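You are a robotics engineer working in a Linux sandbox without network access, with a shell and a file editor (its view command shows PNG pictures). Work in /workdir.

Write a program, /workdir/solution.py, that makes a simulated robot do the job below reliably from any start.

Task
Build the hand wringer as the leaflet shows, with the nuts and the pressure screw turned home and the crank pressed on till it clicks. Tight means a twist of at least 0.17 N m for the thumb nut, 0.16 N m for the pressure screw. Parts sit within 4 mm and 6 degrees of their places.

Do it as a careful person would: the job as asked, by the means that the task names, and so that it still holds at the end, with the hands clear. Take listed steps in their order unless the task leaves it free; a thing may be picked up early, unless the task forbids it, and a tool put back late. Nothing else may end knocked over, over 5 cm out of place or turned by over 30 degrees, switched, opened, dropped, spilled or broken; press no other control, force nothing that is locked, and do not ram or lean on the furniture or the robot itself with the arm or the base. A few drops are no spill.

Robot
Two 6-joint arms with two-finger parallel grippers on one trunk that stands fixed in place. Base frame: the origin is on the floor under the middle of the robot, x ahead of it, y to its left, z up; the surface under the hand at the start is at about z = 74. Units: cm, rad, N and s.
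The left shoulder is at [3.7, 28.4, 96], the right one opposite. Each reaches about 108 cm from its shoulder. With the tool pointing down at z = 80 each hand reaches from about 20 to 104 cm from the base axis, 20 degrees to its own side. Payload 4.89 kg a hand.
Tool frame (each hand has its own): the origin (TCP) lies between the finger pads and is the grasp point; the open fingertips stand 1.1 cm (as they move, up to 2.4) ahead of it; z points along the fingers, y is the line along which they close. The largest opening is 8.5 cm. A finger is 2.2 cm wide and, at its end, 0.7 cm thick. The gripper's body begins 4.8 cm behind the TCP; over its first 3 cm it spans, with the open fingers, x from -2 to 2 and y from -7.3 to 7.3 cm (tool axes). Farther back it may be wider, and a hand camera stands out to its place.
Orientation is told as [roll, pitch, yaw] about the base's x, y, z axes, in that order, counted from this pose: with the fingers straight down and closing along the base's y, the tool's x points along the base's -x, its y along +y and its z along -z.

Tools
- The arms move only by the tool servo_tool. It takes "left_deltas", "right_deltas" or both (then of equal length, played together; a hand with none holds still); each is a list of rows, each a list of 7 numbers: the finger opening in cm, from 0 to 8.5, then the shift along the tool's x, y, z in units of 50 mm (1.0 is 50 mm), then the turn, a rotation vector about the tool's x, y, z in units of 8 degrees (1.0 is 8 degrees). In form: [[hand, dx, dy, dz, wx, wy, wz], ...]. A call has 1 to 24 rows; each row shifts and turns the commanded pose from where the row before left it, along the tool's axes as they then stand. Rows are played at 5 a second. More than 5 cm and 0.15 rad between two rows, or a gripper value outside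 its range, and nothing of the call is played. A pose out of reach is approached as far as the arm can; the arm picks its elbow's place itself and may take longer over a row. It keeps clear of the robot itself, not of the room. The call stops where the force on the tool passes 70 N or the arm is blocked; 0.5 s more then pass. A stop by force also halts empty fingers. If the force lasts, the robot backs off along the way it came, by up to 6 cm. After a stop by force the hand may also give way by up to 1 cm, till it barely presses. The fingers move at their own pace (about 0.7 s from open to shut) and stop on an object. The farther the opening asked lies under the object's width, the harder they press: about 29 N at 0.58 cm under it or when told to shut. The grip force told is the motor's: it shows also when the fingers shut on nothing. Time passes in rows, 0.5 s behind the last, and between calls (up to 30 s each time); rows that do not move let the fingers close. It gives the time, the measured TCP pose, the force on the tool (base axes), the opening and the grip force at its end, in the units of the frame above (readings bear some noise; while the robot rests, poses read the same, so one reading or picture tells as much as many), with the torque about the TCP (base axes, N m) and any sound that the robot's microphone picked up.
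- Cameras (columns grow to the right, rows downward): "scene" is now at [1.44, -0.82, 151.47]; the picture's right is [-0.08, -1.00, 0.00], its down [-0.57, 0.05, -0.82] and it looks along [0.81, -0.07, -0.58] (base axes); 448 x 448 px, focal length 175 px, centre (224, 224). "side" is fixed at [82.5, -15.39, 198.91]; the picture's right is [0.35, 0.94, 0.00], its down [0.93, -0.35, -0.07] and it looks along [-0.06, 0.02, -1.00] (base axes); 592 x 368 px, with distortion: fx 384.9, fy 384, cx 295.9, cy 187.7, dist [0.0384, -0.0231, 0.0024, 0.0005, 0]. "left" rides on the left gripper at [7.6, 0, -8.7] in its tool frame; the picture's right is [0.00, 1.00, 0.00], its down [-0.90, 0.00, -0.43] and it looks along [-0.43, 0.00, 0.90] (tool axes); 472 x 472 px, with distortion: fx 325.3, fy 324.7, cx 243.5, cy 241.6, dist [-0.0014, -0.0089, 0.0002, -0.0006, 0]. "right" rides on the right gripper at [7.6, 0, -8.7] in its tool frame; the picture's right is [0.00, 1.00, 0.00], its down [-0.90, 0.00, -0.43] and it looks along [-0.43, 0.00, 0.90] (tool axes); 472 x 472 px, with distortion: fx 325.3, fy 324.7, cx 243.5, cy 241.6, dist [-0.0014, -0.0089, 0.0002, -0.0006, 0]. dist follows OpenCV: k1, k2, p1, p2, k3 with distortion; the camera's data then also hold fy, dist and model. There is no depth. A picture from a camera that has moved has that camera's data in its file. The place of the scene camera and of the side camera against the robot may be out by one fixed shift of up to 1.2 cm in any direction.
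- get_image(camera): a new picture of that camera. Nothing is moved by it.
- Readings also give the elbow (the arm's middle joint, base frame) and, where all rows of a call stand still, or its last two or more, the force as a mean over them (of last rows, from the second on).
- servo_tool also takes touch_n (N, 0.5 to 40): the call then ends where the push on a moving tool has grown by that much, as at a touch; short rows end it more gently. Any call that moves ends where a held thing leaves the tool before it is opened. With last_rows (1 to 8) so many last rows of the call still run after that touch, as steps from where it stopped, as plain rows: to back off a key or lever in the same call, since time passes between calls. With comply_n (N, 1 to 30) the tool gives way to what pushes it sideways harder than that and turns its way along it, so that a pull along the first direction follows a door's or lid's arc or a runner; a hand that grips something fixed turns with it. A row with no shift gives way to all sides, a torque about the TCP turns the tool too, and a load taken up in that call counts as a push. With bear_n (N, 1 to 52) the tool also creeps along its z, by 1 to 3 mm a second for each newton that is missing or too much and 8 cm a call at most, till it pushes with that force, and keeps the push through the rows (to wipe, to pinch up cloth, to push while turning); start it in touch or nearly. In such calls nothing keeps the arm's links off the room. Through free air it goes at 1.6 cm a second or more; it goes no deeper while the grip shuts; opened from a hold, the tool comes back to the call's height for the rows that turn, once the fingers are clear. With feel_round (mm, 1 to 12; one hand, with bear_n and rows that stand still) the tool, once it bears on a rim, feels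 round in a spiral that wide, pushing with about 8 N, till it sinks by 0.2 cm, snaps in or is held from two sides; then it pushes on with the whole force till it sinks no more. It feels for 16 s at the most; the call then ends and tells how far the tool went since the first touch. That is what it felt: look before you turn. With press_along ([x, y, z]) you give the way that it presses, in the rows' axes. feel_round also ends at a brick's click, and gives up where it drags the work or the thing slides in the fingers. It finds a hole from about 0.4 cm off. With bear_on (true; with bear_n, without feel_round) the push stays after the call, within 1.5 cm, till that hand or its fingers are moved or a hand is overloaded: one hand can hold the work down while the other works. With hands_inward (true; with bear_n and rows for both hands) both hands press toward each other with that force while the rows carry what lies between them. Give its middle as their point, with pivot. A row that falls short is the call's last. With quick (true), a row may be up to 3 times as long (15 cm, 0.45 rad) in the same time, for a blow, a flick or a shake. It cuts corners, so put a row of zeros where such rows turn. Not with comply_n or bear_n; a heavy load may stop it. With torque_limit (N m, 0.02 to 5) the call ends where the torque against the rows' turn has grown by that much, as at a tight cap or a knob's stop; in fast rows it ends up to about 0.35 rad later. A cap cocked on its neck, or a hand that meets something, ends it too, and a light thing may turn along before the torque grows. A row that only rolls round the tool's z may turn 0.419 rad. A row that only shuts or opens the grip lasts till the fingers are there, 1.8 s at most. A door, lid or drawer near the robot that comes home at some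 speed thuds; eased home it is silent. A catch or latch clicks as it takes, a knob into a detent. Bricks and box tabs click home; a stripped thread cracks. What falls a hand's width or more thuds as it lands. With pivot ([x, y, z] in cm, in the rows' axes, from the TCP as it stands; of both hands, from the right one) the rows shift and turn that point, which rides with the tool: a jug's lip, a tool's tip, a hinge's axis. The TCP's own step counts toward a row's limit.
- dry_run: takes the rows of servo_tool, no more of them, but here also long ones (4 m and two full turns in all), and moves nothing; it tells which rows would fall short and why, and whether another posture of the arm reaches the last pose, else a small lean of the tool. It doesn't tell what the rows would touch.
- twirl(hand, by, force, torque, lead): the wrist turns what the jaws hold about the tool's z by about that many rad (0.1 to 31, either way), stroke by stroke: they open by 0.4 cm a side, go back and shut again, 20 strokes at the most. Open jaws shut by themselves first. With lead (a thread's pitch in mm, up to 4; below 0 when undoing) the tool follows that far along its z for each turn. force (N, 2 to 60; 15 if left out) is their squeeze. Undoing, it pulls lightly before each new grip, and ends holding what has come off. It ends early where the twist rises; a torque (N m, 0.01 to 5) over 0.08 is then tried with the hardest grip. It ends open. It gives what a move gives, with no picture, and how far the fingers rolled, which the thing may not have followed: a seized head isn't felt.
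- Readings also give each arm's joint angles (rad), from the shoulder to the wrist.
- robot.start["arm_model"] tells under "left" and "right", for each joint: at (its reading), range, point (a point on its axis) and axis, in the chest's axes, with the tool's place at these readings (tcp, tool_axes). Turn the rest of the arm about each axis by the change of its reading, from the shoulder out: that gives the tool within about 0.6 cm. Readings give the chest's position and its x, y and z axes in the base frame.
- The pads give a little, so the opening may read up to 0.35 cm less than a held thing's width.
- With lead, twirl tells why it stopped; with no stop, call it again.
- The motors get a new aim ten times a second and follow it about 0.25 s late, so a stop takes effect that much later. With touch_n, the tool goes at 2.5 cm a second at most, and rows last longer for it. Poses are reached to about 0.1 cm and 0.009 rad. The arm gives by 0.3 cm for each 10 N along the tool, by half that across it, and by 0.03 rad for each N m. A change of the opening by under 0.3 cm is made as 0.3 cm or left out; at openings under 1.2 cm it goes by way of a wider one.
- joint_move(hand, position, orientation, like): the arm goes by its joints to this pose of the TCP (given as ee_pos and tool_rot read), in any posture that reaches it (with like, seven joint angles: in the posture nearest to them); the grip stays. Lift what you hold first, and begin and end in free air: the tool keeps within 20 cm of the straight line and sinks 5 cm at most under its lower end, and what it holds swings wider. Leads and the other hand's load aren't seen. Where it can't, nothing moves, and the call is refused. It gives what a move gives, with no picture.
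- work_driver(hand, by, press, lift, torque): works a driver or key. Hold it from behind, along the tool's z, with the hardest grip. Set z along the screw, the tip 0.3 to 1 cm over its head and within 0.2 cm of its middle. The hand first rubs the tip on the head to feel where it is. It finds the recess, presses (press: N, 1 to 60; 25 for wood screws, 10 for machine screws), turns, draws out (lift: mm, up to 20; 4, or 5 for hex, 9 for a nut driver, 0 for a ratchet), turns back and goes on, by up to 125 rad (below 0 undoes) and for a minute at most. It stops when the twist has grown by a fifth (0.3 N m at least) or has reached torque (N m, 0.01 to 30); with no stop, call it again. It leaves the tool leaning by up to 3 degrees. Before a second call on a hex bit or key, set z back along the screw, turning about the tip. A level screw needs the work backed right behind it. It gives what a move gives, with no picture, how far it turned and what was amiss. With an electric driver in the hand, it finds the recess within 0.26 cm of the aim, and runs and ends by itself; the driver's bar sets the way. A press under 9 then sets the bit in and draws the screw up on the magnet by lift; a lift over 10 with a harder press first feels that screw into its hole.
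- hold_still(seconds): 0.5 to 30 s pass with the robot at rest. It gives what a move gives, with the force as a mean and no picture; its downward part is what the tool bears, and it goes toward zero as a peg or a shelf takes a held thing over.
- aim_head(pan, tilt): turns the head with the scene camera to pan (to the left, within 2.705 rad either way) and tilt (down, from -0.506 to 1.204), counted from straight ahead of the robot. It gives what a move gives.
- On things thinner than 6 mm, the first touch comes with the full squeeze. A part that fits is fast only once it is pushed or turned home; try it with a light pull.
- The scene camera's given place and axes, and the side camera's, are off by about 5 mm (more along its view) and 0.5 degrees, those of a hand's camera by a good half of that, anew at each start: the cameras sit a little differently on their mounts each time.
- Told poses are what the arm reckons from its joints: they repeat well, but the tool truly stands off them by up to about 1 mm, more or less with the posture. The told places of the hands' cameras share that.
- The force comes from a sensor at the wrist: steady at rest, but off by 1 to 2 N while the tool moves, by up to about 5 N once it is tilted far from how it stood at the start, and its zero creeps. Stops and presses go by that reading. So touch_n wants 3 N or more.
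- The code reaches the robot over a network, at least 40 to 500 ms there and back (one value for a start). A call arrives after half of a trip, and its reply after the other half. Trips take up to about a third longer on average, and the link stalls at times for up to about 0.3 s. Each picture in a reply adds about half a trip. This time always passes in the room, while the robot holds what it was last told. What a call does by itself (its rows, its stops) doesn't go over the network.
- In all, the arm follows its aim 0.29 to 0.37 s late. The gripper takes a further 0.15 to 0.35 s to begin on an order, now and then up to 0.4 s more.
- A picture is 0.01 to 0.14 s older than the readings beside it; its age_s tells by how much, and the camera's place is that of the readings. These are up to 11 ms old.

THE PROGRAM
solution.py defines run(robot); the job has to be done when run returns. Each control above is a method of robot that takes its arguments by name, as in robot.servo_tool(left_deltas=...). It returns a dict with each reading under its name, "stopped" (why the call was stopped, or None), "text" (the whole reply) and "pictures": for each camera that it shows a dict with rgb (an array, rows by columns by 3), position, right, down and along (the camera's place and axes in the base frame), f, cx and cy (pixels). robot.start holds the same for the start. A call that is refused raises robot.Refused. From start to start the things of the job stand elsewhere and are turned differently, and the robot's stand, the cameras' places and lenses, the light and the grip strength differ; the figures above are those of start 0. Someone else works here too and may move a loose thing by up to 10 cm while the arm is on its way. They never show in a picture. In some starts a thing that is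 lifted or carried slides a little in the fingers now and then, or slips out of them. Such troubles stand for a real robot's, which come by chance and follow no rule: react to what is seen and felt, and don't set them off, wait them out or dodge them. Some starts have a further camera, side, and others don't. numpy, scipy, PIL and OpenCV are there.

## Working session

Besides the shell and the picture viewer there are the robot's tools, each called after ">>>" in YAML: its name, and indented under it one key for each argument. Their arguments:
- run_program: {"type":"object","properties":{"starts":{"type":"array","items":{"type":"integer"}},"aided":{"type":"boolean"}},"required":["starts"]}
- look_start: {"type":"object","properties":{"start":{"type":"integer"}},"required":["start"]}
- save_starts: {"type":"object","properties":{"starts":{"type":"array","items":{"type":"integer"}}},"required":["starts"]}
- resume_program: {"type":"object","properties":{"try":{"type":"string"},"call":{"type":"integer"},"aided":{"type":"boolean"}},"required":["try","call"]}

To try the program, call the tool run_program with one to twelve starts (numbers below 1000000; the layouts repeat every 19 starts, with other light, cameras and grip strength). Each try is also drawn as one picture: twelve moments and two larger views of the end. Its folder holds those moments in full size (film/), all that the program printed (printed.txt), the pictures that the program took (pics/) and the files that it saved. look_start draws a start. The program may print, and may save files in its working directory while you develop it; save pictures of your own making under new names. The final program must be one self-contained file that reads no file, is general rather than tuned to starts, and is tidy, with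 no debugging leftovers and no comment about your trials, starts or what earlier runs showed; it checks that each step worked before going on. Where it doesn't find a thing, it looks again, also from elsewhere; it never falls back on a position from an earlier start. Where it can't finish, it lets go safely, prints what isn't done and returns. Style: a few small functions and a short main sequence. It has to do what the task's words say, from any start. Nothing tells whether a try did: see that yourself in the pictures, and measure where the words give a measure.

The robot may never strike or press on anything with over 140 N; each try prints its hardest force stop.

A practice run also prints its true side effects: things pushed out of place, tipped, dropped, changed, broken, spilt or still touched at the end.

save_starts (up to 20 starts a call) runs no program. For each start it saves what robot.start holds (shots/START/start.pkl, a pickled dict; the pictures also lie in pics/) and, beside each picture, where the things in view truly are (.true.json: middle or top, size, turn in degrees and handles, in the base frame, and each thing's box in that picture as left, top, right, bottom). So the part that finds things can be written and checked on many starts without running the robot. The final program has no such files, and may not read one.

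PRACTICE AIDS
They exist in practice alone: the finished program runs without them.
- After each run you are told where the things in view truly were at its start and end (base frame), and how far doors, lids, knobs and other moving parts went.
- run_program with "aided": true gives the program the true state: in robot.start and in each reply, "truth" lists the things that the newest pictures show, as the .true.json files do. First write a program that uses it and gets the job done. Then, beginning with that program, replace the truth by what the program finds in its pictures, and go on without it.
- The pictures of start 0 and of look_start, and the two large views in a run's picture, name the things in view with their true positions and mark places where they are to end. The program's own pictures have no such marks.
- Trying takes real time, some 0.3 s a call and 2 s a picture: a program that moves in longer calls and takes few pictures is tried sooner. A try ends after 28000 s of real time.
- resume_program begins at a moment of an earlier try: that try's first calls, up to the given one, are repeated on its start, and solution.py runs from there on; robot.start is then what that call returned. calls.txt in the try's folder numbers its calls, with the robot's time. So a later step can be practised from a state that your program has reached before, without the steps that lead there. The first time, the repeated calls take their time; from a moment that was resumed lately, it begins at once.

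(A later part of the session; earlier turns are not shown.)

>>> run_program:
  starts: [0,1,2,3,4,5,6,7,8,9,16,17]
  aided: true

```text
start 0: the program ran to its end; ended at 576 s after 307 calls; force stops 0; side effects: none; picture: runs/031_start0/film.png
truly, at the start (base frame, cm): wringer frame middle [87.9, -12.1, 84.9], turned -91.0 degrees; drip pan middle [71.1, -41.9, 74.9], turned 5.0 degrees; bronze bearing middle [73.0, -7.0, 74.9], turned -173.0 degrees; bronze bearing middle [65.8, -24.2, 74.9], turned -106.0 degrees; middle bearing middle [61.4, -5.5, 75.9], turned -72.0 degrees; middle bearing middle [61.9, 2.1, 75.9], turned -150.0 degrees; top bearing middle [72.2, -24.5, 75.1], turned -142.0 degrees; top bearing middle [68.6, -31.4, 75.1], turned 71.0 degrees; drive roller middle [80.9, 7.9, 76.7], turned 92.0 degrees; top roller middle [79.4, 14.9, 76.7], turned -88.0 degrees; leaf spring middle [83.9, 40.6, 75.6], turned 171.0 degrees; thrust cup middle [62.5, -34.6, 74.7], turned -179.0 degrees; top bridge middle [77.0, 25.6, 75.0], turned -4.0 degrees; feed board middle [78.3, -49.4, 74.5], turned -1.0 degrees; feed board middle [82.2, -60.9, 74.5], turned 173.0 degrees; thumb nut middle [67.7, -4.8, 74.7], turned -39.0 degrees
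truly, at the end (base frame, cm): wringer frame middle [87.9, -12.1, 84.9], turned -91.0 degrees; drip pan middle [71.1, -41.9, 74.9], turned 5.0 degrees; bronze bearing middle [73.0, -7.0, 74.9], turned -173.0 degrees; bronze bearing middle [65.8, -24.2, 74.9], turned -106.0 degrees; middle bearing middle [61.4, -5.5, 75.9], turned -72.0 degrees; middle bearing middle [61.9, 2.1, 75.9], turned -150.0 degrees; top bearing middle [72.2, -24.5, 75.1], turned -142.0 degrees; top bearing middle [69.0, -68.8, 75.1], turned -180.0 degrees; drive roller middle [80.9, 7.9, 76.7], turned 92.0 degrees; top roller middle [79.4, 14.9, 76.7], turned -88.0 degrees; leaf spring middle [83.9, 40.6, 75.6], turned 171.0 degrees; thrust cup middle [69.9, -11.1, 74.7], turned 77.0 degrees; top bridge middle [77.0, 25.6, 75.0], turned -4.0 degrees; feed board middle [78.3, -49.4, 74.5], turned -1.0 degrees; feed board middle [82.2, -60.9, 74.5], turned 173.0 degrees; thumb nut middle [67.7, -4.8, 74.7], turned -39.0 degrees
laid 2 thumb nut 216
refound thumb nut 245
laid 0 thumb nut 334
laid 3 top bearing 417
refound top bearing 450
laid 0 top bearing 522
tossed thrust cup 574
time 573.6 cpu 190

start 1: the program ran to its end; ended at 977 s after 408 calls; force stops 0; side effects: none; picture: runs/031_start1/film.png
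truly, at the start (base frame, cm): wringer frame middle [68.6, 2.4, 84.9], turned -88.0 degrees; drip pan middle [48.8, -28.8, 74.9], turned 6.0 degrees; bronze bearing middle [46.5, 15.3, 74.9], turned -83.0 degrees; bronze bearing middle [43.5, -18.8, 74.9], turned -106.0 degrees; middle bearing middle [50.5, -10.5, 75.9], turned -165.0 degrees; middle bearing middle [49.5, 9.3, 75.9], turned -81.0 degrees; top bearing middle [42.2, 4.1, 75.1], turned -89.0 degrees; top bearing middle [43.4, -11.9, 75.1], turned -109.0 degrees; drive roller middle [59.1, 22.0, 76.7], turned 90.0 degrees; top roller middle [57.8, 29.0, 76.7], turned -90.0 degrees; leaf spring middle [59.7, 54.5, 75.6], turned 139.0 degrees; thrust cup middle [83.4, -35.8, 74.7], turned 169.0 degrees; top bridge middle [57.2, 38.8, 75.0], turned 1.0 degrees; feed board middle [56.9, -36.7, 74.5], turned -1.0 degrees; feed board middle [64.4, -49.0, 74.5], turned 4.0 degrees; thumb nut middle [39.7, 14.5, 74.7], turned -106.0 degrees
truly, at the end (base frame, cm): 
Trouble: no hand can get at the thrust cup.
Trouble: no hand can get at the thrust cup.
Trouble: no hand can get at the thrust cup.
NOT DONE lay 3
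solution.py:2128: UserWarning: Gimbal lock detected. Setting third angle to zero since it is not possible to uniquely determine all angles.
  bench.last.look();tell(bench,bench.loose(kind)[0],'laid %d'%k)
laid 2 middle bearing 343
refound middle bearing 401
laid 0 middle bearing 456
laid 2 crank 494
refound crank 552
solution.py:1515: UserWarning: Gimbal lock detected. Setting third angle to zero since it is not possible to uniquely determine all angles.
  elif not move_aside(bench, thing, aim, near):
Trouble: the crank isn't where it was.
laid 0 crank 706
tossed thumb nut 866
laid 0 thumb nut 976
time 976.0 cpu 832

start 2: the program ran to its end; ended at 983 s after 454 calls; force stops 0; side effects: none; picture: runs/031_start2/film.png
truly, at the start (base frame, cm): wringer frame middle [70.7, -18.7, 84.9], turned -88.0 degrees; drip pan middle [94.8, -47.3, 74.9], turned 95.0 degrees; bronze bearing middle [52.3, -17.7, 74.9], turned -20.0 degrees; bronze bearing middle [45.8, -17.3, 74.9], turned -159.0 degrees; middle bearing middle [59.3, -46.8, 75.9], turned -13.0 degrees; middle bearing middle [46.5, 0.1, 75.9], turned 85.0 degrees; top bearing middle [48.2, -9.0, 75.1], turned -83.0 degrees; top bearing middle [50.0, -46.8, 75.1], turned -108.0 degrees; drive roller middle [65.8, 1.2, 76.7], turned 97.0 degrees; top roller middle [63.7, 8.1, 76.7], turned -83.0 degrees; leaf spring middle [62.7, 29.7, 75.6], turned 10.0 degrees; thrust cup middle [82.0, -41.5, 74.7], turned -130.0 degrees; top bridge middle [61.8, 17.9, 75.0], turned -2.0 degrees; feed board middle [64.8, -55.1, 74.5], turned -179.0 degrees; feed board middle [68.7, -66.7, 74.5], turned -23.0 degrees; thumb nut middle [53.8, -10.1, 74.7], turned 64.0 degrees
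truly, at the end (base frame, cm): 
laid 2 leaf spring 232
refound leaf spring 286
laid 0 leaf spring 426
laid 3 bronze bearing 513
refound bronze bearing 548
laid 0 bronze bearing 626
tossed top bearing 683
Trouble: the fingers touched something on the way to the top bearing.
Trouble: the fingers touched something on the way to the top bearing.
Trouble: the fingers touched something on the way to the top bearing.
NOT DONE right 12
tossed middle bearing 896
laid 0 middle bearing 983
time 983.0 cpu 300

start 3: the program ran to its end; ended at 804 s after 306 calls; force stops 0; side effects: none; picture: runs/031_start3/film.png
truly, at the start (base frame, cm): wringer frame middle [83.1, -18.2, 84.9], turned -84.0 degrees; drip pan middle [66.4, -46.5, 74.9], turned -10.0 degrees; bronze bearing middle [57.2, 1.8, 74.9], turned -3.0 degrees; bronze bearing middle [56.1, 9.4, 74.9], turned -139.0 degrees; middle bearing middle [59.6, -17.3, 75.9], turned -20.0 degrees; middle bearing middle [67.0, -13.1, 75.9], turned 79.0 degrees; top bearing middle [68.5, -29.4, 75.1], turned 96.0 degrees; top bearing middle [57.1, -37.5, 75.1], turned -159.0 degrees; drive roller middle [74.6, 2.5, 76.7], turned 90.0 degrees; top roller middle [73.4, 9.6, 76.7], turned -90.0 degrees; leaf spring middle [72.3, 35.7, 75.6], turned 13.0 degrees; thrust cup middle [91.3, -40.4, 74.7], turned 72.0 degrees; top bridge middle [74.5, 19.0, 75.0], turned -1.0 degrees; feed board middle [72.8, -55.5, 74.5], turned 0.0 degrees; feed board middle [84.0, -68.1, 74.5], turned -158.0 degrees; thumb nut middle [59.9, -9.7, 74.7], turned -97.0 degrees
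truly, at the end (base frame, cm): wringer frame middle [83.1, -18.2, 84.9], turned -84.0 degrees; drip pan middle [87.1, 29.1, 74.9], turned -180.0 degrees; bronze bearing middle [57.2, 1.8, 74.9], turned -3.0 degrees; bronze bearing middle [56.0, 24.0, 74.9], turned 166.0 degrees; middle bearing middle [59.6, -17.3, 75.9], turned -20.0 degrees; middle bearing middle [67.0, -13.1, 75.9], turned 79.0 degrees; top bearing middle [68.5, -29.4, 75.1], turned 96.0 degrees; top bearing middle [57.1, -37.5, 75.1], turned -159.0 degrees; drive roller middle [74.6, 2.5, 76.7], turned 90.0 degrees; top roller middle [73.4, 9.6, 76.7], turned -90.0 degrees; leaf spring middle [72.3, 35.7, 75.6], turned 13.0 degrees; thrust cup middle [91.3, -40.4, 74.7], turned 72.0 degrees; top bridge middle [74.5, 19.0, 75.0], turned -1.0 degrees; feed board middle [72.8, -55.5, 74.5], turned 0.0 degrees; feed board middle [84.0, -68.1, 74.5], turned -158.0 degrees; thumb nut middle [59.9, -9.7, 74.7], turned -97.0 degrees
laid 2 drip pan 281
refound drip pan 346
no handover
refound bridge 415
tossed bronze bearing 490
tossed crank 648
solution.py:1515: UserWarning: Gimbal lock detected. Setting third angle to zero since it is not possible to uniquely determine all angles.
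  elif not move_aside(bench, thing, aim, near):
Trouble: the crank isn't where it was.
laid 0 crank 802
time 801.9 cpu 226

start 4: the program ran to its end; ended at 1830 s after 823 calls; force stops 0; side effects: wr top2 on the floor; wr board1 on the floor; picture: runs/031_start4/film.png
truly, at the start (base frame, cm): wringer frame middle [82.7, -18.1, 84.9], turned -98.0 degrees; drip pan middle [61.6, -46.4, 74.9], turned -177.0 degrees; bronze bearing middle [56.8, -4.9, 74.9], turned -109.0 degrees; bronze bearing middle [60.3, -17.5, 74.9], turned -74.0 degrees; middle bearing middle [58.2, -25.4, 75.9], turned -91.0 degrees; middle bearing middle [65.3, -6.8, 75.9], turned 167.0 degrees; top bearing middle [67.1, -22.7, 75.1], turned -11.0 degrees; top bearing middle [56.3, -33.3, 75.1], turned -105.0 degrees; drive roller middle [70.4, 1.6, 76.7], turned 91.0 degrees; top roller middle [69.1, 8.7, 76.7], turned -89.0 degrees; leaf spring middle [76.7, 35.6, 75.6], turned 165.0 degrees; thrust cup middle [66.2, -30.9, 74.7], turned 15.0 degrees; top bridge middle [76.9, 17.8, 75.0], turned 2.0 degrees; feed board middle [70.7, -54.1, 74.5], turned 2.0 degrees; feed board middle [73.8, -71.5, 74.5], turned 48.0 degrees; thumb nut middle [76.8, 25.0, 74.7], turned -87.0 degrees
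truly, at the end (base frame, cm): 
tossed pressure screw 221
Trouble: no hand can get at the pressure screw.
laid 0 pressure screw 561
tossed thumb nut 611
laid 0 thumb nut 703
tossed feed board 916
Trouble: no grip takes the feed board to its place.
Trouble: no grip takes the feed board to its place.
Trouble: no grip takes the feed board to its place.
NOT DONE right 10
tossed middle bearing 1469
solution.py:1515: UserWarning: Gimbal lock detected. Setting third angle to zero since it is not possible to uniquely determine all angles.
  elif not move_aside(bench, thing, aim, near):
laid 0 middle bearing 1535
tossed top bearing 1740
tossed leaf spring 1825
time 1825.1 cpu 497

start 5: the program ran to its end; ended at 873 s after 432 calls; force stops 0; side effects: none; picture: runs/031_start5/film.png
truly, at the start (base frame, cm): wringer frame middle [67.4, -8.6, 84.9], turned -91.0 degrees; drip pan middle [49.2, -38.4, 74.9], turned 2.0 degrees; bronze bearing middle [47.7, 4.0, 74.9], turned -87.0 degrees; bronze bearing middle [51.1, -13.2, 74.9], turned 99.0 degrees; middle bearing middle [49.7, -25.8, 75.9], turned -104.0 degrees; middle bearing middle [56.4, -28.8, 75.9], turned -140.0 degrees; top bearing middle [48.4, -3.4, 75.1], turned 49.0 degrees; top bearing middle [48.3, -31.9, 75.1], turned 82.0 degrees; drive roller middle [59.1, 11.2, 76.7], turned 90.0 degrees; top roller middle [57.9, 18.3, 76.7], turned -90.0 degrees; leaf spring middle [52.9, 42.4, 75.6], turned -169.0 degrees; thrust cup middle [39.4, -25.8, 74.7], turned 14.0 degrees; top bridge middle [57.4, 27.8, 75.0], turned 2.0 degrees; feed board middle [57.8, -45.5, 74.5], turned 0.0 degrees; feed board middle [55.2, -56.5, 74.5], turned 175.0 degrees; thumb nut middle [42.1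, 3.0, 74.7], turned 34.0 degrees
truly, at the end (base frame, cm): wringer frame middle [67.4, -8.6, 84.9], turned -91.0 degrees; drip pan middle [77.5, -40.1, 74.9], turned -89.0 degrees; bronze bearing middle [68.7, 32.1, 74.9], turned -88.0 degrees; bronze bearing middle [51.1, -13.2, 74.9], turned 99.0 degrees; middle bearing middle [49.7, -25.8, 75.9], turned -104.0 degrees; middle bearing middle [56.3, -28.9, 75.9], turned -132.0 degrees; top bearing middle [48.4, -3.4, 75.1], turned 49.0 degrees; top bearing middle [48.3, -31.9, 75.1], turned 82.0 degrees; drive roller middle [59.1, 11.2, 76.7], turned 90.0 degrees; top roller middle [77.5, 27.7, 75.9], turned -37.0 degrees; leaf spring middle [52.9, 42.4, 75.6], turned -169.0 degrees; thrust cup middle [78.6, -43.1, 75.1], turned 162.0 degrees; top bridge middle [71.3, 42.1, 75.0], turned 45.0 degrees; feed board middle [57.8, -45.5, 74.5], turned 0.0 degrees; feed board middle [55.2, -56.5, 74.5], turned 175.0 degrees; thumb nut middle [42.1, 3.0, 74.7], turned 34.0 degrees
tossed bridge 242
laid 0 bridge 280
tossed drip pan 362
laid 0 drip pan 400
tossed bronze bearing 466
tossed thrust cup 549
Trouble: the fingers missed the thrust cup.
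Trouble: the fingers missed the thrust cup.
Trouble: the thrust cup isn't where it was.
NOT DONE right 13
tossed thumb nut 774
laid 0 thumb nut 806
tossed top roller 869
time 869.2 cpu 329

start 6: the program ran to its end; ended at 923 s after 370 calls; force stops 0; side effects: none; picture: runs/031_start6/film.png
truly, at the start (base frame, cm): wringer frame middle [77.9, -23.9, 84.9], turned 178.0 degrees; drip pan middle [52.1, -47.4, 74.9], turned 3.0 degrees; bronze bearing middle [41.6, 3.1, 74.9], turned -172.0 degrees; bronze bearing middle [52.1, -28.9, 74.9], turned 69.0 degrees; middle bearing middle [56.5, -9.3, 75.9], turned -147.0 degrees; middle bearing middle [42.8, -12.2, 75.9], turned 173.0 degrees; top bearing middle [58.7, -21.2, 75.1], turned -106.0 degrees; top bearing middle [52.8, -35.0, 75.1], turned -101.0 degrees; drive roller middle [60.8, 1.5, 76.7], turned 90.0 degrees; top roller middle [59.5, 8.6, 76.7], turned -90.0 degrees; leaf spring middle [64.2, 30.0, 75.6], turned 7.0 degrees; thrust cup middle [50.3, -17.1, 74.7], turned -155.0 degrees; top bridge middle [57.8, 18.2, 75.0], turned 0.0 degrees; feed board middle [55.2, -55.3, 74.5], turned 1.0 degrees; feed board middle [56.1, -70.3, 74.5], turned -44.0 degrees; thumb nut middle [42.2, -30.5, 74.7], turned 90.0 degrees
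truly, at the end (base frame, cm): wringer frame middle [77.9, -23.9, 84.9], turned 178.0 degrees; drip pan middle [52.1, -47.4, 74.9], turned 3.0 degrees; bronze bearing middle [41.6, 3.1, 74.9], turned -172.0 degrees; bronze bearing middle [52.1, -28.9, 74.9], turned 69.0 degrees; middle bearing middle [56.5, -9.3, 75.9], turned -147.0 degrees; middle bearing middle [42.8, -12.2, 75.9], turned 173.0 degrees; top bearing middle [58.7, -21.2, 75.1], turned -106.0 degrees; top bearing middle [45.0, -38.0, 75.1], turned 45.0 degrees; drive roller middle [60.8, 1.5, 76.7], turned 90.0 degrees; top roller middle [59.5, 8.6, 76.7], turned -90.0 degrees; leaf spring middle [64.2, 30.0, 75.6], turned 7.0 degrees; thrust cup middle [51.9, 38.9, 74.7], turned 69.0 degrees; top bridge middle [57.8, 18.2, 75.0], turned 0.0 degrees; feed board middle [55.2, -55.3, 74.5], turned 1.0 degrees; feed board middle [56.1, -70.3, 74.5], turned -44.0 degrees; thumb nut middle [42.2, -30.5, 74.7], turned 90.0 degrees
laid 2 thumb nut 271
refound thumb nut 308
Trouble: the thumb nut isn't where it was.
laid 0 thumb nut 488
solution.py:1515: UserWarning: Gimbal lock detected. Setting third angle to zero since it is not possible to uniquely determine all angles.
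  elif not move_aside(bench, thing, aim, near):
laid 3 top bearing 595
refound top bearing 636
laid 0 top bearing 744
tossed thrust cup 818
laid 0 thrust cup 922
time 922.0 cpu 674

start 7: the program ran to its end; ended at 909 s after 389 calls; force stops 0; side effects: none; picture: runs/031_start7/film.png
truly, at the start (base frame, cm): wringer frame middle [74.3, 2.2, 84.9], turned -88.0 degrees; drip pan middle [56.0, -27.0, 74.9], turned 2.0 degrees; bronze bearing middle [60.3, -7.5, 74.9], turned -86.0 degrees; bronze bearing middle [54.9, -18.3, 74.9], turned 138.0 degrees; middle bearing middle [47.1, -8.4, 75.9], turned -88.0 degrees; middle bearing middle [49.2, 8.5, 75.9], turned -98.0 degrees; top bearing middle [53.8, 2.9, 75.1], turned -80.0 degrees; top bearing middle [48.3, -13.6, 75.1], turned 113.0 degrees; drive roller middle [66.6, 22.2, 76.7], turned 88.0 degrees; top roller middle [65.7, 29.3, 76.7], turned -92.0 degrees; leaf spring middle [67.2, 53.1, 75.6], turned 146.0 degrees; thrust cup middle [49.0, -3.3, 74.7], turned -119.0 degrees; top bridge middle [69.7, 37.6, 75.0], turned -1.0 degrees; feed board middle [61.2, -37.4, 74.5], turned 3.0 degrees; feed board middle [59.2, -50.8, 74.5], turned 174.0 degrees; thumb nut middle [46.2, 20.2, 74.7], turned -100.0 degrees
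truly, at the end (base frame, cm): wringer frame middle [74.3, 2.2, 84.9], turned -88.0 degrees; drip pan middle [56.0, -27.0, 74.9], turned 2.0 degrees; bronze bearing middle [60.3, -7.5, 74.9], turned -86.0 degrees; bronze bearing middle [54.9, -18.3, 74.9], turned 138.0 degrees; middle bearing middle [70.1, -29.0, 75.9], turned 180.0 degrees; middle bearing middle [50.2, 8.0, 75.9], turned -45.0 degrees; top bearing middle [48.3, 28.1, 75.1], turned -90.0 degrees; top bearing middle [48.2, -15.0, 75.1], turned 90.0 degrees; drive roller middle [66.6, 22.2, 76.7], turned 88.0 degrees; top roller middle [65.7, 29.3, 76.7], turned -92.0 degrees; leaf spring middle [67.2, 53.1, 75.6], turned 146.0 degrees; thrust cup middle [49.0, -3.3, 74.7], turned -119.0 degrees; top bridge middle [69.7, 37.6, 75.0], turned -1.0 degrees; feed board middle [61.2, -37.4, 74.5], turned 3.0 degrees; feed board middle [59.2, -50.8, 74.5], turned 174.0 degrees; thumb nut middle [52.2, 36.0, 74.7], turned -75.0 degrees
Trouble: no hand can get at the thrust cup.
Trouble: no hand can get at the thrust cup.
Trouble: no hand can get at the thrust cup.
NOT DONE lay 3
solution.py:2128: UserWarning: Gimbal lock detected. Setting third angle to zero since it is not possible to uniquely determine all angles.
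  bench.last.look();tell(bench,bench.loose(kind)[0],'laid %d'%k)
laid 2 middle bearing 543
refound middle bearing 601
laid 0 middle bearing 640
laid 2 crank 678
refound crank 727
solution.py:1515: UserWarning: Gimbal lock detected. Setting third angle to zero since it is not possible to uniquely determine all angles.
  elif not move_aside(bench, thing, aim, near):
laid 0 crank 806
tossed thumb nut 873
laid 0 thumb nut 908
time 908.2 cpu 1410

start 8: the program ran to its end; ended at 1482 s after 534 calls; force stops 0; side effects: none; picture: runs/031_start8/film.png
truly, at the start (base frame, cm): wringer frame middle [71.6, -22.2, 84.9], turned -177.0 degrees; drip pan middle [46.1, -38.8, 74.9], turned 115.0 degrees; bronze bearing middle [49.9, -4.1, 74.9], turned 94.0 degrees; bronze bearing middle [66.5, -4.3, 74.9], turned -119.0 degrees; middle bearing middle [46.3, -24.6, 75.9], turned -127.0 degrees; middle bearing middle [40.4, -10.1, 75.9], turned -163.0 degrees; top bearing middle [52.6, -12.6, 75.1], turned 7.0 degrees; top bearing middle [56.5, -35.6, 75.1], turned 10.0 degrees; drive roller middle [58.9, 2.4, 76.7], turned 91.0 degrees; top roller middle [57.6, 9.5, 76.7], turned -89.0 degrees; leaf spring middle [59.9, 32.6, 75.6], turned -7.0 degrees; thrust cup middle [81.4, -57.4, 74.7], turned 139.0 degrees; top bridge middle [56.9, 18.7, 75.0], turned 6.0 degrees; feed board middle [58.4, -56.3, 74.5], turned 180.0 degrees; feed board middle [69.8, -68.1, 74.5], turned -159.0 degrees; thumb nut middle [47.6, -10.7, 74.7], turned -12.0 degrees
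truly, at the end (base frame, cm): wringer frame middle [71.6, -22.2, 84.9], turned -177.0 degrees; drip pan middle [46.1, -38.8, 74.9], turned 115.0 degrees; bronze bearing middle [55.2, 32.5, 74.9], turned -89.0 degrees; bronze bearing middle [66.5, -4.3, 74.9], turned -119.0 degrees; middle bearing middle [46.3, -24.6, 75.9], turned -127.0 degrees; middle bearing middle [63.2, 40.0, 75.9], turned -90.0 degrees; top bearing middle [64.2, -48.0, 75.1], turned -89.0 degrees; top bearing middle [56.5, -35.6, 75.1], turned 10.0 degrees; drive roller middle [58.9, 2.4, 76.7], turned 91.0 degrees; top roller middle [57.6, 9.5, 76.7], turned -89.0 degrees; leaf spring middle [77.2, 8.1, 75.5], turned 87.0 degrees; thrust cup middle [81.4, -57.4, 74.7], turned 139.0 degrees; top bridge middle [56.9, 18.7, 75.0], turned 6.0 degrees; feed board middle [58.4, -56.3, 74.5], turned 180.0 degrees; feed board middle [69.8, -68.1, 74.5], turned -159.0 degrees; thumb nut middle [47.5, -10.7, 74.7], turned -12.0 degrees
Trouble: the leaf spring isn't where it was.
laid 2 leaf spring 360
refound leaf spring 458
Trouble: the leaf spring isn't where it was.
Trouble: the leaf spring isn't where it was.
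Trouble: the leaf spring slipped out of the fingers.
NOT DONE right 5
laid 3 bronze bearing 976
refound bronze bearing 1016
Trouble: the bronze bearing slipped out of the fingers.
Trouble: the top bearing slipped out of the fingers.
tossed top bearing 1282
solution.py:1515: UserWarning: Gimbal lock detected. Setting third angle to zero since it is not possible to uniquely determine all angles.
  elif not move_aside(bench, thing, aim, near):
laid 0 top bearing 1371
tossed middle bearing 1443
laid 0 middle bearing 1481
time 1480.6 cpu 626

start 9: the program ran to its end; ended at 935 s after 420 calls; force stops 0; side effects: none; picture: runs/031_start9/film.png
truly, at the start (base frame, cm): wringer frame middle [68.9, 1.5, 84.9], turned -88.0 degrees; drip pan middle [53.3, -24.6, 74.9], turned -170.0 degrees; bronze bearing middle [45.4, 30.1, 74.9], turned 82.0 degrees; bronze bearing middle [50.2, -2.9, 74.9], turned -101.0 degrees; middle bearing middle [54.3, -16.2, 75.9], turned 14.0 degrees; middle bearing middle [56.1, 12.0, 75.9], turned 167.0 degrees; top bearing middle [47.2, 4.6, 75.1], turned -51.0 degrees; top bearing middle [78.2, -19.1, 75.1], turned 21.0 degrees; drive roller middle [64.2, 22.9, 76.7], turned 94.0 degrees; top roller middle [62.6, 29.9, 76.7], turned -86.0 degrees; leaf spring middle [56.7, 55.4, 75.6], turned -146.0 degrees; thrust cup middle [57.2, 4.8, 74.7], turned -15.0 degrees; top bridge middle [63.8, 38.6, 75.0], turned 0.0 degrees; feed board middle [62.8, -35.5, 74.5], turned 0.0 degrees; feed board middle [74.9, -46.2, 74.5], turned -19.0 degrees; thumb nut middle [52.4, -8.6, 74.7], turned 0.0 degrees
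truly, at the end (base frame, cm): wringer frame middle [68.9, 1.5, 84.9], turned -88.0 degrees; drip pan middle [54.8, -26.2, 74.9], turned 179.0 degrees; bronze bearing middle [77.1, 38.5, 74.9], turned 171.0 degrees; bronze bearing middle [50.2, -2.9, 74.9], turned -101.0 degrees; middle bearing middle [58.5, -7.5, 75.9], turned 10.0 degrees; middle bearing middle [56.1, 12.0, 75.9], turned 167.0 degrees; top bearing middle [47.2, 4.6, 75.1], turned -51.0 degrees; top bearing middle [78.2, -19.1, 75.1], turned 21.0 degrees; drive roller middle [64.2, 22.9, 76.7], turned 94.0 degrees; top roller middle [62.6, 29.9, 76.7], turned -86.0 degrees; leaf spring middle [56.7, 55.4, 75.6], turned -146.0 degrees; thrust cup middle [57.2, 4.8, 74.7], turned -15.0 degrees; top bridge middle [70.9, 47.9, 75.0], turned -135.0 degrees; feed board middle [62.8, -35.5, 74.5], turned 0.0 degrees; feed board middle [74.9, -46.2, 74.5], turned -19.0 degrees; thumb nut middle [52.4, -8.6, 74.7], turned 0.0 degrees
laid 2 drip pan 218
refound drip pan 309
laid 0 drip pan 340
laid 2 bridge 425
refound bridge 479
laid 0 bridge 607
tossed bronze bearing 662
tossed crank 746
solution.py:1515: UserWarning: Gimbal lock detected. Setting third angle to zero since it is not possible to uniquely determine all angles.
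  elif not move_aside(bench, thing, aim, near):
Trouble: the crank isn't where it was.
laid 0 crank 935
time 935.1 cpu 347

start 16: the program ran to its end; ended at 1134 s after 505 calls; force stops 0; side effects: wr nut1 on the floor; picture: runs/031_start16/film.png
truly, at the start (base frame, cm): wringer frame middle [80.0, -13.7, 84.9], turned -90.0 degrees; drip pan middle [60.2, -40.2, 74.9], turned 6.0 degrees; bronze bearing middle [61.6, -0.9, 74.9], turned 171.0 degrees; bronze bearing middle [61.7, -30.7, 74.9], turned -18.0 degrees; middle bearing middle [56.3, -8.9, 75.9], turned 87.0 degrees; middle bearing middle [54.7, -0.2, 75.9], turned 174.0 degrees; top bearing middle [66.0, -11.4, 75.1], turned 79.0 degrees; top bearing middle [56.8, -57.9, 75.1], turned 155.0 degrees; drive roller middle [72.0, 7.1, 76.7], turned 94.0 degrees; top roller middle [70.3, 14.1, 76.7], turned -86.0 degrees; leaf spring middle [74.6, 34.3, 75.6], turned -12.0 degrees; thrust cup middle [75.5, -43.1, 74.7], turned -92.0 degrees; top bridge middle [67.8, 23.2, 75.0], turned 0.0 degrees; feed board middle [66.3, -50.1, 74.5], turned 1.0 degrees; feed board middle [71.8, -70.0, 74.5], turned 154.0 degrees; thumb nut middle [59.5, -16.6, 74.7], turned 36.0 degrees
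truly, at the end (base frame, cm): wringer frame middle [80.0, -13.7, 84.9], turned -90.0 degrees; drip pan middle [60.2, -40.2, 74.9], turned 6.0 degrees; bronze bearing middle [61.6, -0.9, 74.9], turned 171.0 degrees; bronze bearing middle [61.7, -30.7, 74.9], turned -18.0 degrees; middle bearing middle [56.3, -8.9, 75.9], turned 87.0 degrees; middle bearing middle [54.0, -17.0, 75.9], turned 90.0 degrees; top bearing middle [66.0, -11.4, 75.1], turned 79.0 degrees; top bearing middle [83.9, -56.9, 75.1], turned -90.0 degrees; drive roller middle [72.0, 7.1, 76.7], turned 94.0 degrees; top roller middle [70.3, 14.1, 76.7], turned -86.0 degrees; leaf spring middle [53.8, 13.6, 75.5], turned -136.0 degrees; thrust cup middle [75.5, -43.1, 74.7], turned -92.0 degrees; top bridge middle [67.8, 23.2, 75.0], turned 0.0 degrees; feed board middle [62.9, -50.0, 74.5], turned 0.0 degrees; feed board middle [71.8, -70.0, 74.5], turned 154.0 degrees; thumb nut middle [116.3, 279.3, 1.3], turned 93.0 degrees
tossed pressure screw 223
Trouble: the pressure screw isn't where it was.
Trouble: the pressure screw isn't where it was.
Trouble: the pressure screw isn't where it was.
NOT DONE right 4
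tossed thumb nut 471
tossed feed board 544
laid 0 feed board 584
tossed middle bearing 642
laid 0 middle bearing 730
tossed top bearing 790
laid 0 top bearing 826
tossed leaf spring 910
Trouble: the leaf spring isn't where it was.
Trouble: the leaf spring isn't where it was.
Trouble: the leaf spring isn't where it was.
NOT DONE right 19
time 1134.1 cpu 388

start 17: the program ran to its end; ended at 1775 s after 817 calls; force stops 0; side effects: wr nut2 on the floor; picture: runs/031_start17/film.png
truly, at the start (base frame, cm): wringer frame middle [81.3, -4.0, 84.9], turned -90.0 degrees; drip pan middle [67.3, -32.0, 74.9], turned -3.0 degrees; bronze bearing middle [70.7, 40.8, 74.9], turned -71.0 degrees; bronze bearing middle [68.0, -8.7, 74.9], turned 21.0 degrees; middle bearing middle [57.4, -11.1, 75.9], turned 112.0 degrees; middle bearing middle [67.3, -1.2, 75.9], turned 63.0 degrees; top bearing middle [59.6, -3.7, 75.1], turned -125.0 degrees; top bearing middle [66.6, -18.6, 75.1], turned 101.0 degrees; drive roller middle [74.1, 17.0, 76.7], turned 90.0 degrees; top roller middle [72.8, 24.0, 76.7], turned -90.0 degrees; leaf spring middle [72.8, 50.3, 75.6], turned 165.0 degrees; thrust cup middle [67.0, -25.9, 74.7], turned -9.0 degrees; top bridge middle [72.8, 33.1, 75.0], turned -1.0 degrees; feed board middle [69.8, -39.7, 74.5], turned 3.0 degrees; feed board middle [75.8, -49.7, 74.5], turned 173.0 degrees; thumb nut middle [62.4, 11.0, 74.7], turned -70.0 degrees
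truly, at the end (base frame, cm): 
tossed bridge 230
tossed drip pan 335
Trouble: no grip takes the drip pan to its place.
Trouble: no grip takes the drip pan to its place.
Trouble: no grip takes the drip pan to its place.
NOT DONE right 7
tossed bronze bearing 991
tossed thrust cup 1076
tossed thumb nut 1156
Trouble: the thumb nut isn't where it was.
Trouble: the thumb nut isn't where it was.
laid 0 thumb nut 1507
tossed top roller 1629
Trouble: no grip takes the top roller to its place.
Traceback (most recent call last):
  File "solution.py", line 2166, in run
    try: insist(bench,step,*arguments);save(bench,done+1)
         ~~~~~~^^^^^^^^^^^^^^^^^^^^^^^
  File "solution.py", line 1588, in insist
    return step(bench, *arguments)
  File "solution.py", line 2127, in lay
    hand,goal=fetch(bench,kind,aim);put_down(bench,hand,goal);bench.last=hand
              ~~~~~^^^^^^^^^^^^^^^^
  File "solution.py", line 1528, in fetch
    things = sorted(bench.loose(kind), key=lambda thing: gap(thing.pose, aim.goals[0])[0])
  File "solution.py", line 1528, in <lambda>
    things = sorted(bench.loose(kind), key=lambda thing: gap(thing.pose, aim.goals[0])[0])
                                                                         ~~~~~~~~~^^^
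IndexError: list index out of range
time 1774.5 cpu 547
```

```bash
cd /workdir && for s in 0 1 2 3 4 5; do echo "#### $s"; grep -E '^(TEST|TROUBLE|stopover|handover|tossed)' runs/031_start$s/log.txt | sed -e 's/array//g' -e 's/  */ /g' | cut -c1-190; done
```

```text
#### 0
stopover thumb nut right (0.8, 0) [ 61.85 -29.77 73.99] [-0. 0. 0.7] -> [ 64.53 -63.33 75.22] [ 90. 0. -135.]
TEST laid 2 thumb nut [ 64. -62.8 75.5] [-180. 0. -135.] [ 64. -62.8 74.8] truth []
TEST refound thumb nut [ 64. -62.82 75.49] [ 180. -0. -164.1] [ 64. -62.8 74.7] truth []
stopover thumb nut right (-0.8, 0) [ 64. -62.82 75.49] [ 180. -0. -164.1] -> [ 62.53 -63.33 75.22] [ 90. 0. -135.]
TEST laid 0 thumb nut [ 64. -62.8 74. ] [ 0. 0. -135.] [ 64. -62.8 74.8] truth []
stopover top bearing right (-0.8, 0) [ 68.78 -31.38 73.97] [ 0. -0. 71.2] -> [ 69.78 -68.02 76.1 ] [ 90. 0. -45.]
TEST laid 3 top bearing [ 69. -68.8 76.2] [-180. 0. -135.] [ 69. -68.8 75.1] truth [([69.0, -68.7, 75.1], -135.0, 180)]
TEST refound top bearing [ 69.04 -68.65 76.14] [-180. 0. -135.3] [ 69. -68.6 75. ] truth [([69.0, -68.7, 75.1], -135.0, 180)]
stopover top bearing right (-0.8, 0) [ 69.04 -68.65 76.14] [-180. 0. -135.3] -> [ 63.1 -68.8 76.1] [ 90. 0. -90.]
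TEST laid 0 top bearing [ 69. -68.8 74. ] [ 0. 0. 180.] [ 69. -68.8 75.1] truth [([69.0, -68.8, 75.1], -180.0, 0)]
tossed [ 70.71 -12.76 82. ] [ 39. -14.1 23.1]
TEST tossed thrust cup [ 69.88 -11.11 73.97] [ 0. 0. -43.3] [ 69.9 -11.1 74.7] truth [([69.9, -11.1, 74.7], 77.0, 0)]
#### 1
TROUBLE no hand can get at the thrust cup 144.2
TROUBLE no hand can get at the thrust cup 207.5
TROUBLE no hand can get at the thrust cup 270.1
TEST laid 2 middle bearing [51.8 8.11 75.46] [-180. 90. 0.] [49.9 8.1 75.5] truth [([50.0, 8.1, 75.5], 0.0, 90)]
TEST refound middle bearing [48.06 8.13 75.38] [-9. 90. -9.] [50. 8.1 75.4] truth [([50.0, 8.1, 75.5], 0.0, 90)]
TEST laid 0 middle bearing [43.9 48.11 74. ] [ 0. 0. 180.] [43.9 48.1 75.9] truth []
TEST laid 2 crank [ 85.9 -15.87 75.7 ] [-90. -90. 0.] [ 85.9 -18.9 77.6] truth []
TEST refound crank [ 85.81 -15.51 75.73] [-10.9 -78.4 -79.9] [ 85.8 -18.8 77. ] truth []
stopover crank right (0, 0) [ 85.81 -15.51 75.73] [-10.9 -78.4 -79.9] -> [ 87.04 -22.75 75.7 ] [-135. -90. 0.]
TROUBLE the crank isn't where it was 615.5
TEST laid 0 crank [ 86.11 -19.41 75.09] [ 90. 0. -135.] [ 86.9 -22.9 75.1] truth []
tossed [ 55.51 -16.15 80.3 ] [ 54.2 -19.1 33.6]
TEST tossed thumb nut [55.63 2.54 75.79] [ 175. -2.5 -175.9] [55.6 2.6 75. ] truth []
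stopover thumb nut left (-0.6, 0) [55.63 2.54 75.79] [ 175. -2.5 -175.9] -> [50.9 6.36 75.22] [ 90. 0. 180.]
TEST laid 0 thumb nut [49.9 5.11 74. ] [ 0. 0. 135.] [49.9 5.1 74.8] truth []
#### 2
handover leaf spring right (([0., 0., 2.]), ([0., 1., 0.]), 2.6) -0.4 (([-3.4, 0. , 2. ]), ([0., 1., 0.]), 2.6) 0 [56. 20. 96.] [ 67.1 10.8 -48. ]
TEST laid 2 leaf spring [58.81 27. 77.2 ] [180. 0. 0.] [58.8 27. 75.6] truth [([58.8, 26.9, 75.6], 0.0, 180)]
TEST refound leaf spring [58.77 26.93 77.26] [-180. 0.2 179.8] [58.8 26.9 75.7] truth [([58.8, 26.9, 75.6], 0.0, 180)]
handover leaf spring right (([3.4, 0. , 2. ]), ([0., 1., 0.]), 2.6) 0 (([0., 0., 2.]), ([0., 1., 0.]), 2.6) -0.2 [56. 20. 96.] [-99.8 26. -67.2]
TEST laid 0 leaf spring [58.81 27. 74. ] [0. 0. 0.] [58.8 27. 75.6] truth [([58.7, 27.0, 75.6], -180.0, 0)]
stopover bronze bearing right (-0.6, 0) [ 45.79 -17.36 73.99] [-0. -0. 20.9] -> [ 49.81 -23.1 76.1 ] [90. 0. 0.]
TEST laid 3 bronze bearing [ 46.81 -24. 75.8 ] [180. 0. 0.] [ 46.8 -24. 74.9] truth []
TEST refound bronze bearing [ 46.75 -24.01 75.75] [ 180. 0. -179.6] [ 46.8 -24. 74.9] truth []
stopover bronze bearing right (0.8, 0) [ 46.75 -24.01 75.75] [ 180. 0. -179.6] -> [ 49.81 -24.9 76.1 ] [ 90. 0. 180.]
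TEST laid 0 bronze bearing [ 46.81 -24. 74. ] [ 0. 0. 180.] [ 46.8 -24. 74.9] truth [([46.8, -23.9, 74.9], -180.0, 0)]
tossed [ 55.37 -41.05 83.58] [50.1 4.2 6.5]
TEST tossed top bearing [ 55.64 -31.7 76.13] [ 180. 0. -144.6] [ 55.6 -31.7 75. ] truth []
stopover top bearing right (-0.6, 0) [ 55.64 -31.7 76.13] [ 180. 0. -144.6] -> [ 55.91 -39. 76.1 ] [ 90. 0. -90.]
TROUBLE the fingers touched something on the way to the top bearing 710.7
stopover top bearing right (-0.6, 0) [ 55.65 -31.7 76.11] [ 180. 0. -144.6] -> [ 55.91 -39. 76.1 ] [ 90. 0. -90.]
TROUBLE the fingers touched something on the way to the top bearing 773.2
stopover top bearing right (-0.6, 0) [ 55.66 -31.73 76.11] [ 180. 0. -144.6] -> [ 55.91 -39. 76.1 ] [ 90. 0. -90.]
TROUBLE the fingers touched something on the way to the top bearing 835.9
tossed [74.67 35.46 82.18] [30.8 3.7 12.3]
TEST tossed middle bearing [62.48 32.78 76.12] [90. -0. 27.9] [63.4 31.1 76.1] truth []
stopover middle bearing left (1.0, 0) [62.48 32.78 76.12] [90. -0. 27.9] -> [63.71 37. 76.1 ] [ 90. 0. -90.]
TEST laid 0 middle bearing [62.81 33. 74. ] [ 0. 0. -90.] [62.8 33. 75.9] truth []
#### 3
handover drip pan right (([-2. , 0. , 1.65]), ([0., 1., 0.]), 5.55) 0 (([2. , 0. , 1.65]), ([0., 1., 0.]), 5.55) 0 [56. 20. 96.] [ 2.6 83.5 -141.8]
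TEST laid 2 drip pan [86.78 28.97 75.8 ] [180. 0. 0.] [86.8 29. 74.9] truth [([87.1, 29.1, 74.9], -180.0, 180)]
TEST refound drip pan [87.11 29.01 73.76] [-0. -0. 0.2] [87.1 29. 74.7] truth [([87.1, 29.1, 74.9], -180.0, 180)]
TEST refound bridge [74.43 18.95 74. ] [ 0.000e+00 -1.000e-01 1.789e+02] [74.4 19. 75. ] truth [([74.5, 19.0, 75.0], -1.0, 0)]
tossed [55.35 21.88 81.79] [-56.5 -9.5 168.1]
TEST tossed bronze bearing [55.98 24.06 74.01] [ -0. 0. 165.7] [56. 24.1 74.9] truth [([56.0, 24.0, 74.9], 166.0, 0)]
tossed [ 62.74 -30.72 81.61] [-119. 20.8 -167.6]
TEST tossed crank [ 64.66 -30.12 75.76] [ -81.4 -30. -159.5] [ 61.9 -28. 76.3] truth []
stopover crank right (-0.4, 0) [ 64.66 -30.12 75.76] [ -81.4 -30. -159.5] -> [ 61.92 -33.17 75.7 ] [135. -90. 0.]
TROUBLE the crank isn't where it was 699.1
TEST laid 0 crank [ 67.76 -40.13 75.09] [ 90. 0. -90.] [ 70.8 -42. 75.1] truth []
#### 4
tossed [ 65.2 -33.9 87.25] [-177.9 -7. 17.4]
TEST tossed pressure screw [ 73.7 -40.42 76.68] [-109. -2.4 8.3] [ 73.3 -37.6 75.7] truth []
stopover crank right (-0.2, 0) [ 74.34 -40.24 75.05] [-90. 0. 28.6] -> [ 86.9 -58.82 75.09] [-90. 0. 90.]
stopover thumb nut right (0, 0) [ 69.03 -39.17 73.98] [-0. -0. 76.4] -> [ 83.92 -41.92 74. ] [ 0. 0. 45.]
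stopover thrust cup right (0, 0) [ 66.22 -30.95 73.99] [-0. -0. 98.3] -> [ 56.92 -11.92 74. ] [ 0. 0. 135.]
stopover drip pan right (0, 0) [ 61.61 -46.48 73.94] [0. 0. 3.4] -> [ 63.92 -68.92 74. ] [ 0. 0. 45.]
TROUBLE no hand can get at the pressure screw 460.4
TEST laid 0 pressure screw [ 73.92 -44.9 74.88] [ 90. -9.7 180. ] [ 73.9 -41.9 74.9] truth []
tossed [ 67.76 -41.66 83.19] [28.9 22. -4.3]
TEST tossed thumb nut [ 64.89 -37.4 75.49] [180. -0. -82.5] [ 64.9 -37.4 74.7] truth []
stopover thumb nut right (-0.8, 0) [ 64.89 -37.4 75.49] [180. -0. -82.5] -> [ 65.67 -36.92 75.22] [ 90. 0. -90.]
TEST laid 0 thumb nut [ 64.92 -36.92 74. ] [ 0. 0. -90.] [ 64.9 -36.9 74.8] truth []
tossed [ 56.92 -17.5 83.38] [-19.3 29.4 143.6]
TEST tossed feed board [92.04 -0.77 77.94] [158.9 0.2 93.1] [92.2 -0.8 77.4] truth []
stopover bridge left (0, 0) [77.02 17.92 73.89] [-0.000e+00 1.000e-01 -1.777e+02] -> [73.92 19.08 74. ] [ 0. 0. 180.]
stopover bridge left (0, 0) [73.92 19.08 74. ] [ 0. 0. 180.] -> [73.92 19.08 74. ] [ 0. 0. 180.]
stopover bridge left (0, 0) [73.92 19.08 74. ] [ 0. 0. 180.] -> [73.92 19.08 74. ] [ 0. 0. 180.]
stopover bridge left (0, 0) [73.92 19.08 74. ] [ 0. 0. 180.] -> [73.92 19.08 74. ] [ 0. 0. 180.]
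stopover bridge left (0, 0) [73.92 19.08 74. ] [ 0. 0. 180.] -> [73.92 19.08 74. ] [ 0. 0. 180.]
TROUBLE no grip takes the feed board to its place 1076.5
stopover bridge left (0, 0) [73.92 19.08 74. ] [ 0. 0. 180.] -> [73.92 19.08 74. ] [ 0. 0. 180.]
stopover bridge left (0, 0) [73.92 19.08 74. ] [ 0. 0. 180.] -> [73.92 19.08 74. ] [ 0. 0. 180.]
stopover bridge left (0, 0) [73.92 19.08 74. ] [ 0. 0. 180.] -> [73.92 19.08 74. ] [ 0. 0. 180.]
stopover bridge left (0, 0) [73.92 19.08 74. ] [ 0. 0. 180.] -> [73.92 19.08 74. ] [ 0. 0. 180.]
stopover bridge left (0, 0) [73.92 19.08 74. ] [ 0. 0. 180.] -> [73.92 19.08 74. ] [ 0. 0. 180.]
TROUBLE no grip takes the feed board to its place 1242.7
stopover bridge left (0, 0) [73.92 19.08 74. ] [ 0. 0. 180.] -> [73.92 19.08 74. ] [ 0. 0. 180.]
stopover bridge left (0, 0) [73.92 19.08 74. ] [ 0. 0. 180.] -> [73.92 19.08 74. ] [ 0. 0. 180.]
stopover bridge left (0, 0) [73.92 19.08 74. ] [ 0. 0. 180.] -> [73.92 19.08 74. ] [ 0. 0. 180.]
stopover bridge left (0, 0) [73.92 19.08 74. ] [ 0. 0. 180.] -> [73.92 19.08 74. ] [ 0. 0. 180.]
stopover bridge left (0, 0) [73.92 19.08 74. ] [ 0. 0. 180.] -> [73.92 19.08 74. ] [ 0. 0. 180.]
TROUBLE no grip takes the feed board to its place 1409.3
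tossed [ 62.51 -30.18 79.9 ] [-20.9 -11.7 -45.5]
TEST tossed middle bearing [ 66.68 -33.99 75.38] [17.6 90. 58.9] [ 68.1 -32.7 75.4] truth [([68.1, -32.7, 75.5], -74.0, 90)]
stopover middle bearing right (0, 0) [ 66.68 -33.99 75.38] [17.6 90. 58.9] -> [ 57.02 -41.92 75.46] [-0. 90. 0.]
TEST laid 0 middle bearing [ 62.92 -43.92 74. ] [0. 0. 0.] [ 62.9 -43.9 75.9] truth []
tossed [ 56.05 -15.33 81.24] [ 51.3 0.2 -42.5]
TEST tossed top bearing [ 67.04 -22.67 73.93] [ 0. 0. 169.1] [ 67. -22.7 75. ] truth []
tossed [67.85 25.38 82.46] [-16.4 21.9 30.1]
TEST tossed leaf spring [66.97 24.59 74.19] [ 4.100e+00 -1.000e-01 -1.437e+02] [66.9 24.7 75.8] truth []
#### 5
tossed [67.16 43.43 80.07] [ -3.5 17.1 -33.5]
TEST tossed bridge [66.71 44.27 74.9 ] [ -3.9 3.5 -40.7] [66.8 44.3 75.9] truth [([66.8, 44.2, 75.9], -41.0, 5)]
TEST laid 0 bridge [71.2 42. 74. ] [ 0. 0. 45.] [71.2 42. 75. ] truth [([71.3, 42.1, 75.0], 45.0, 0)]
tossed [ 59.96 -40.93 84.51] [ -7.8 -40.8 173.4]
TEST tossed drip pan [ 57.89 -40.39 74.47] [ 9.6 -0.7 -175. ] [ 57.9 -40.2 75.4] truth [([57.9, -40.2, 75.5], 5.0, 10)]
TEST laid 0 drip pan [ 77.2 -40. 74. ] [ 0. 0. 90.] [ 77.2 -40. 74.9] truth [([77.3, -40.0, 74.9], -90.0, 0)]
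tossed [67.09 33.67 81.61] [ -44.5 -14.8 -139.2]
TEST tossed bronze bearing [68.71 32.17 73.98] [-0. -0. 92.6] [68.7 32.2 74.9] truth [([68.7, 32.1, 74.9], -88.0, 0)]
tossed [ 75.16 -43.32 80.58] [ 32.7 -16.8 130.9]
TEST tossed thrust cup [ 57.88 -30.42 76.72] [ 90. 0. -132.1] [ 57.4 -30. 76.7] truth []
TROUBLE the fingers missed the thrust cup 569.5
stopover thrust cup right (0, 0) [ 78.52 -43.16 77.15] [180. -0. 24.2] -> [ 74.2 -55. 75.38] [180. 0. 0.]
TROUBLE the fingers missed the thrust cup 655.0
TROUBLE the thrust cup isn't where it was 713.5
tossed [64.36 33.38 81.02] [ 44.2 13.9 146.1]
TEST tossed thumb nut [64.16 32.2 75.14] [ 0. -0. -179.1] [64.2 32.2 75.9] truth []
TEST laid 0 thumb nut [60.2 29. 74. ] [ 0. 0. 180.] [60.2 29. 74.8] truth []
tossed [78.45 29.35 82.3 ] [ 9. -30.5 -126.8]
TEST tossed top roller [77.57 27.74 75.91] [-0. 0. 53.1] [77.6 27.7 75.9] truth [([77.5, 27.7, 75.9], -37.0, 90)]
```

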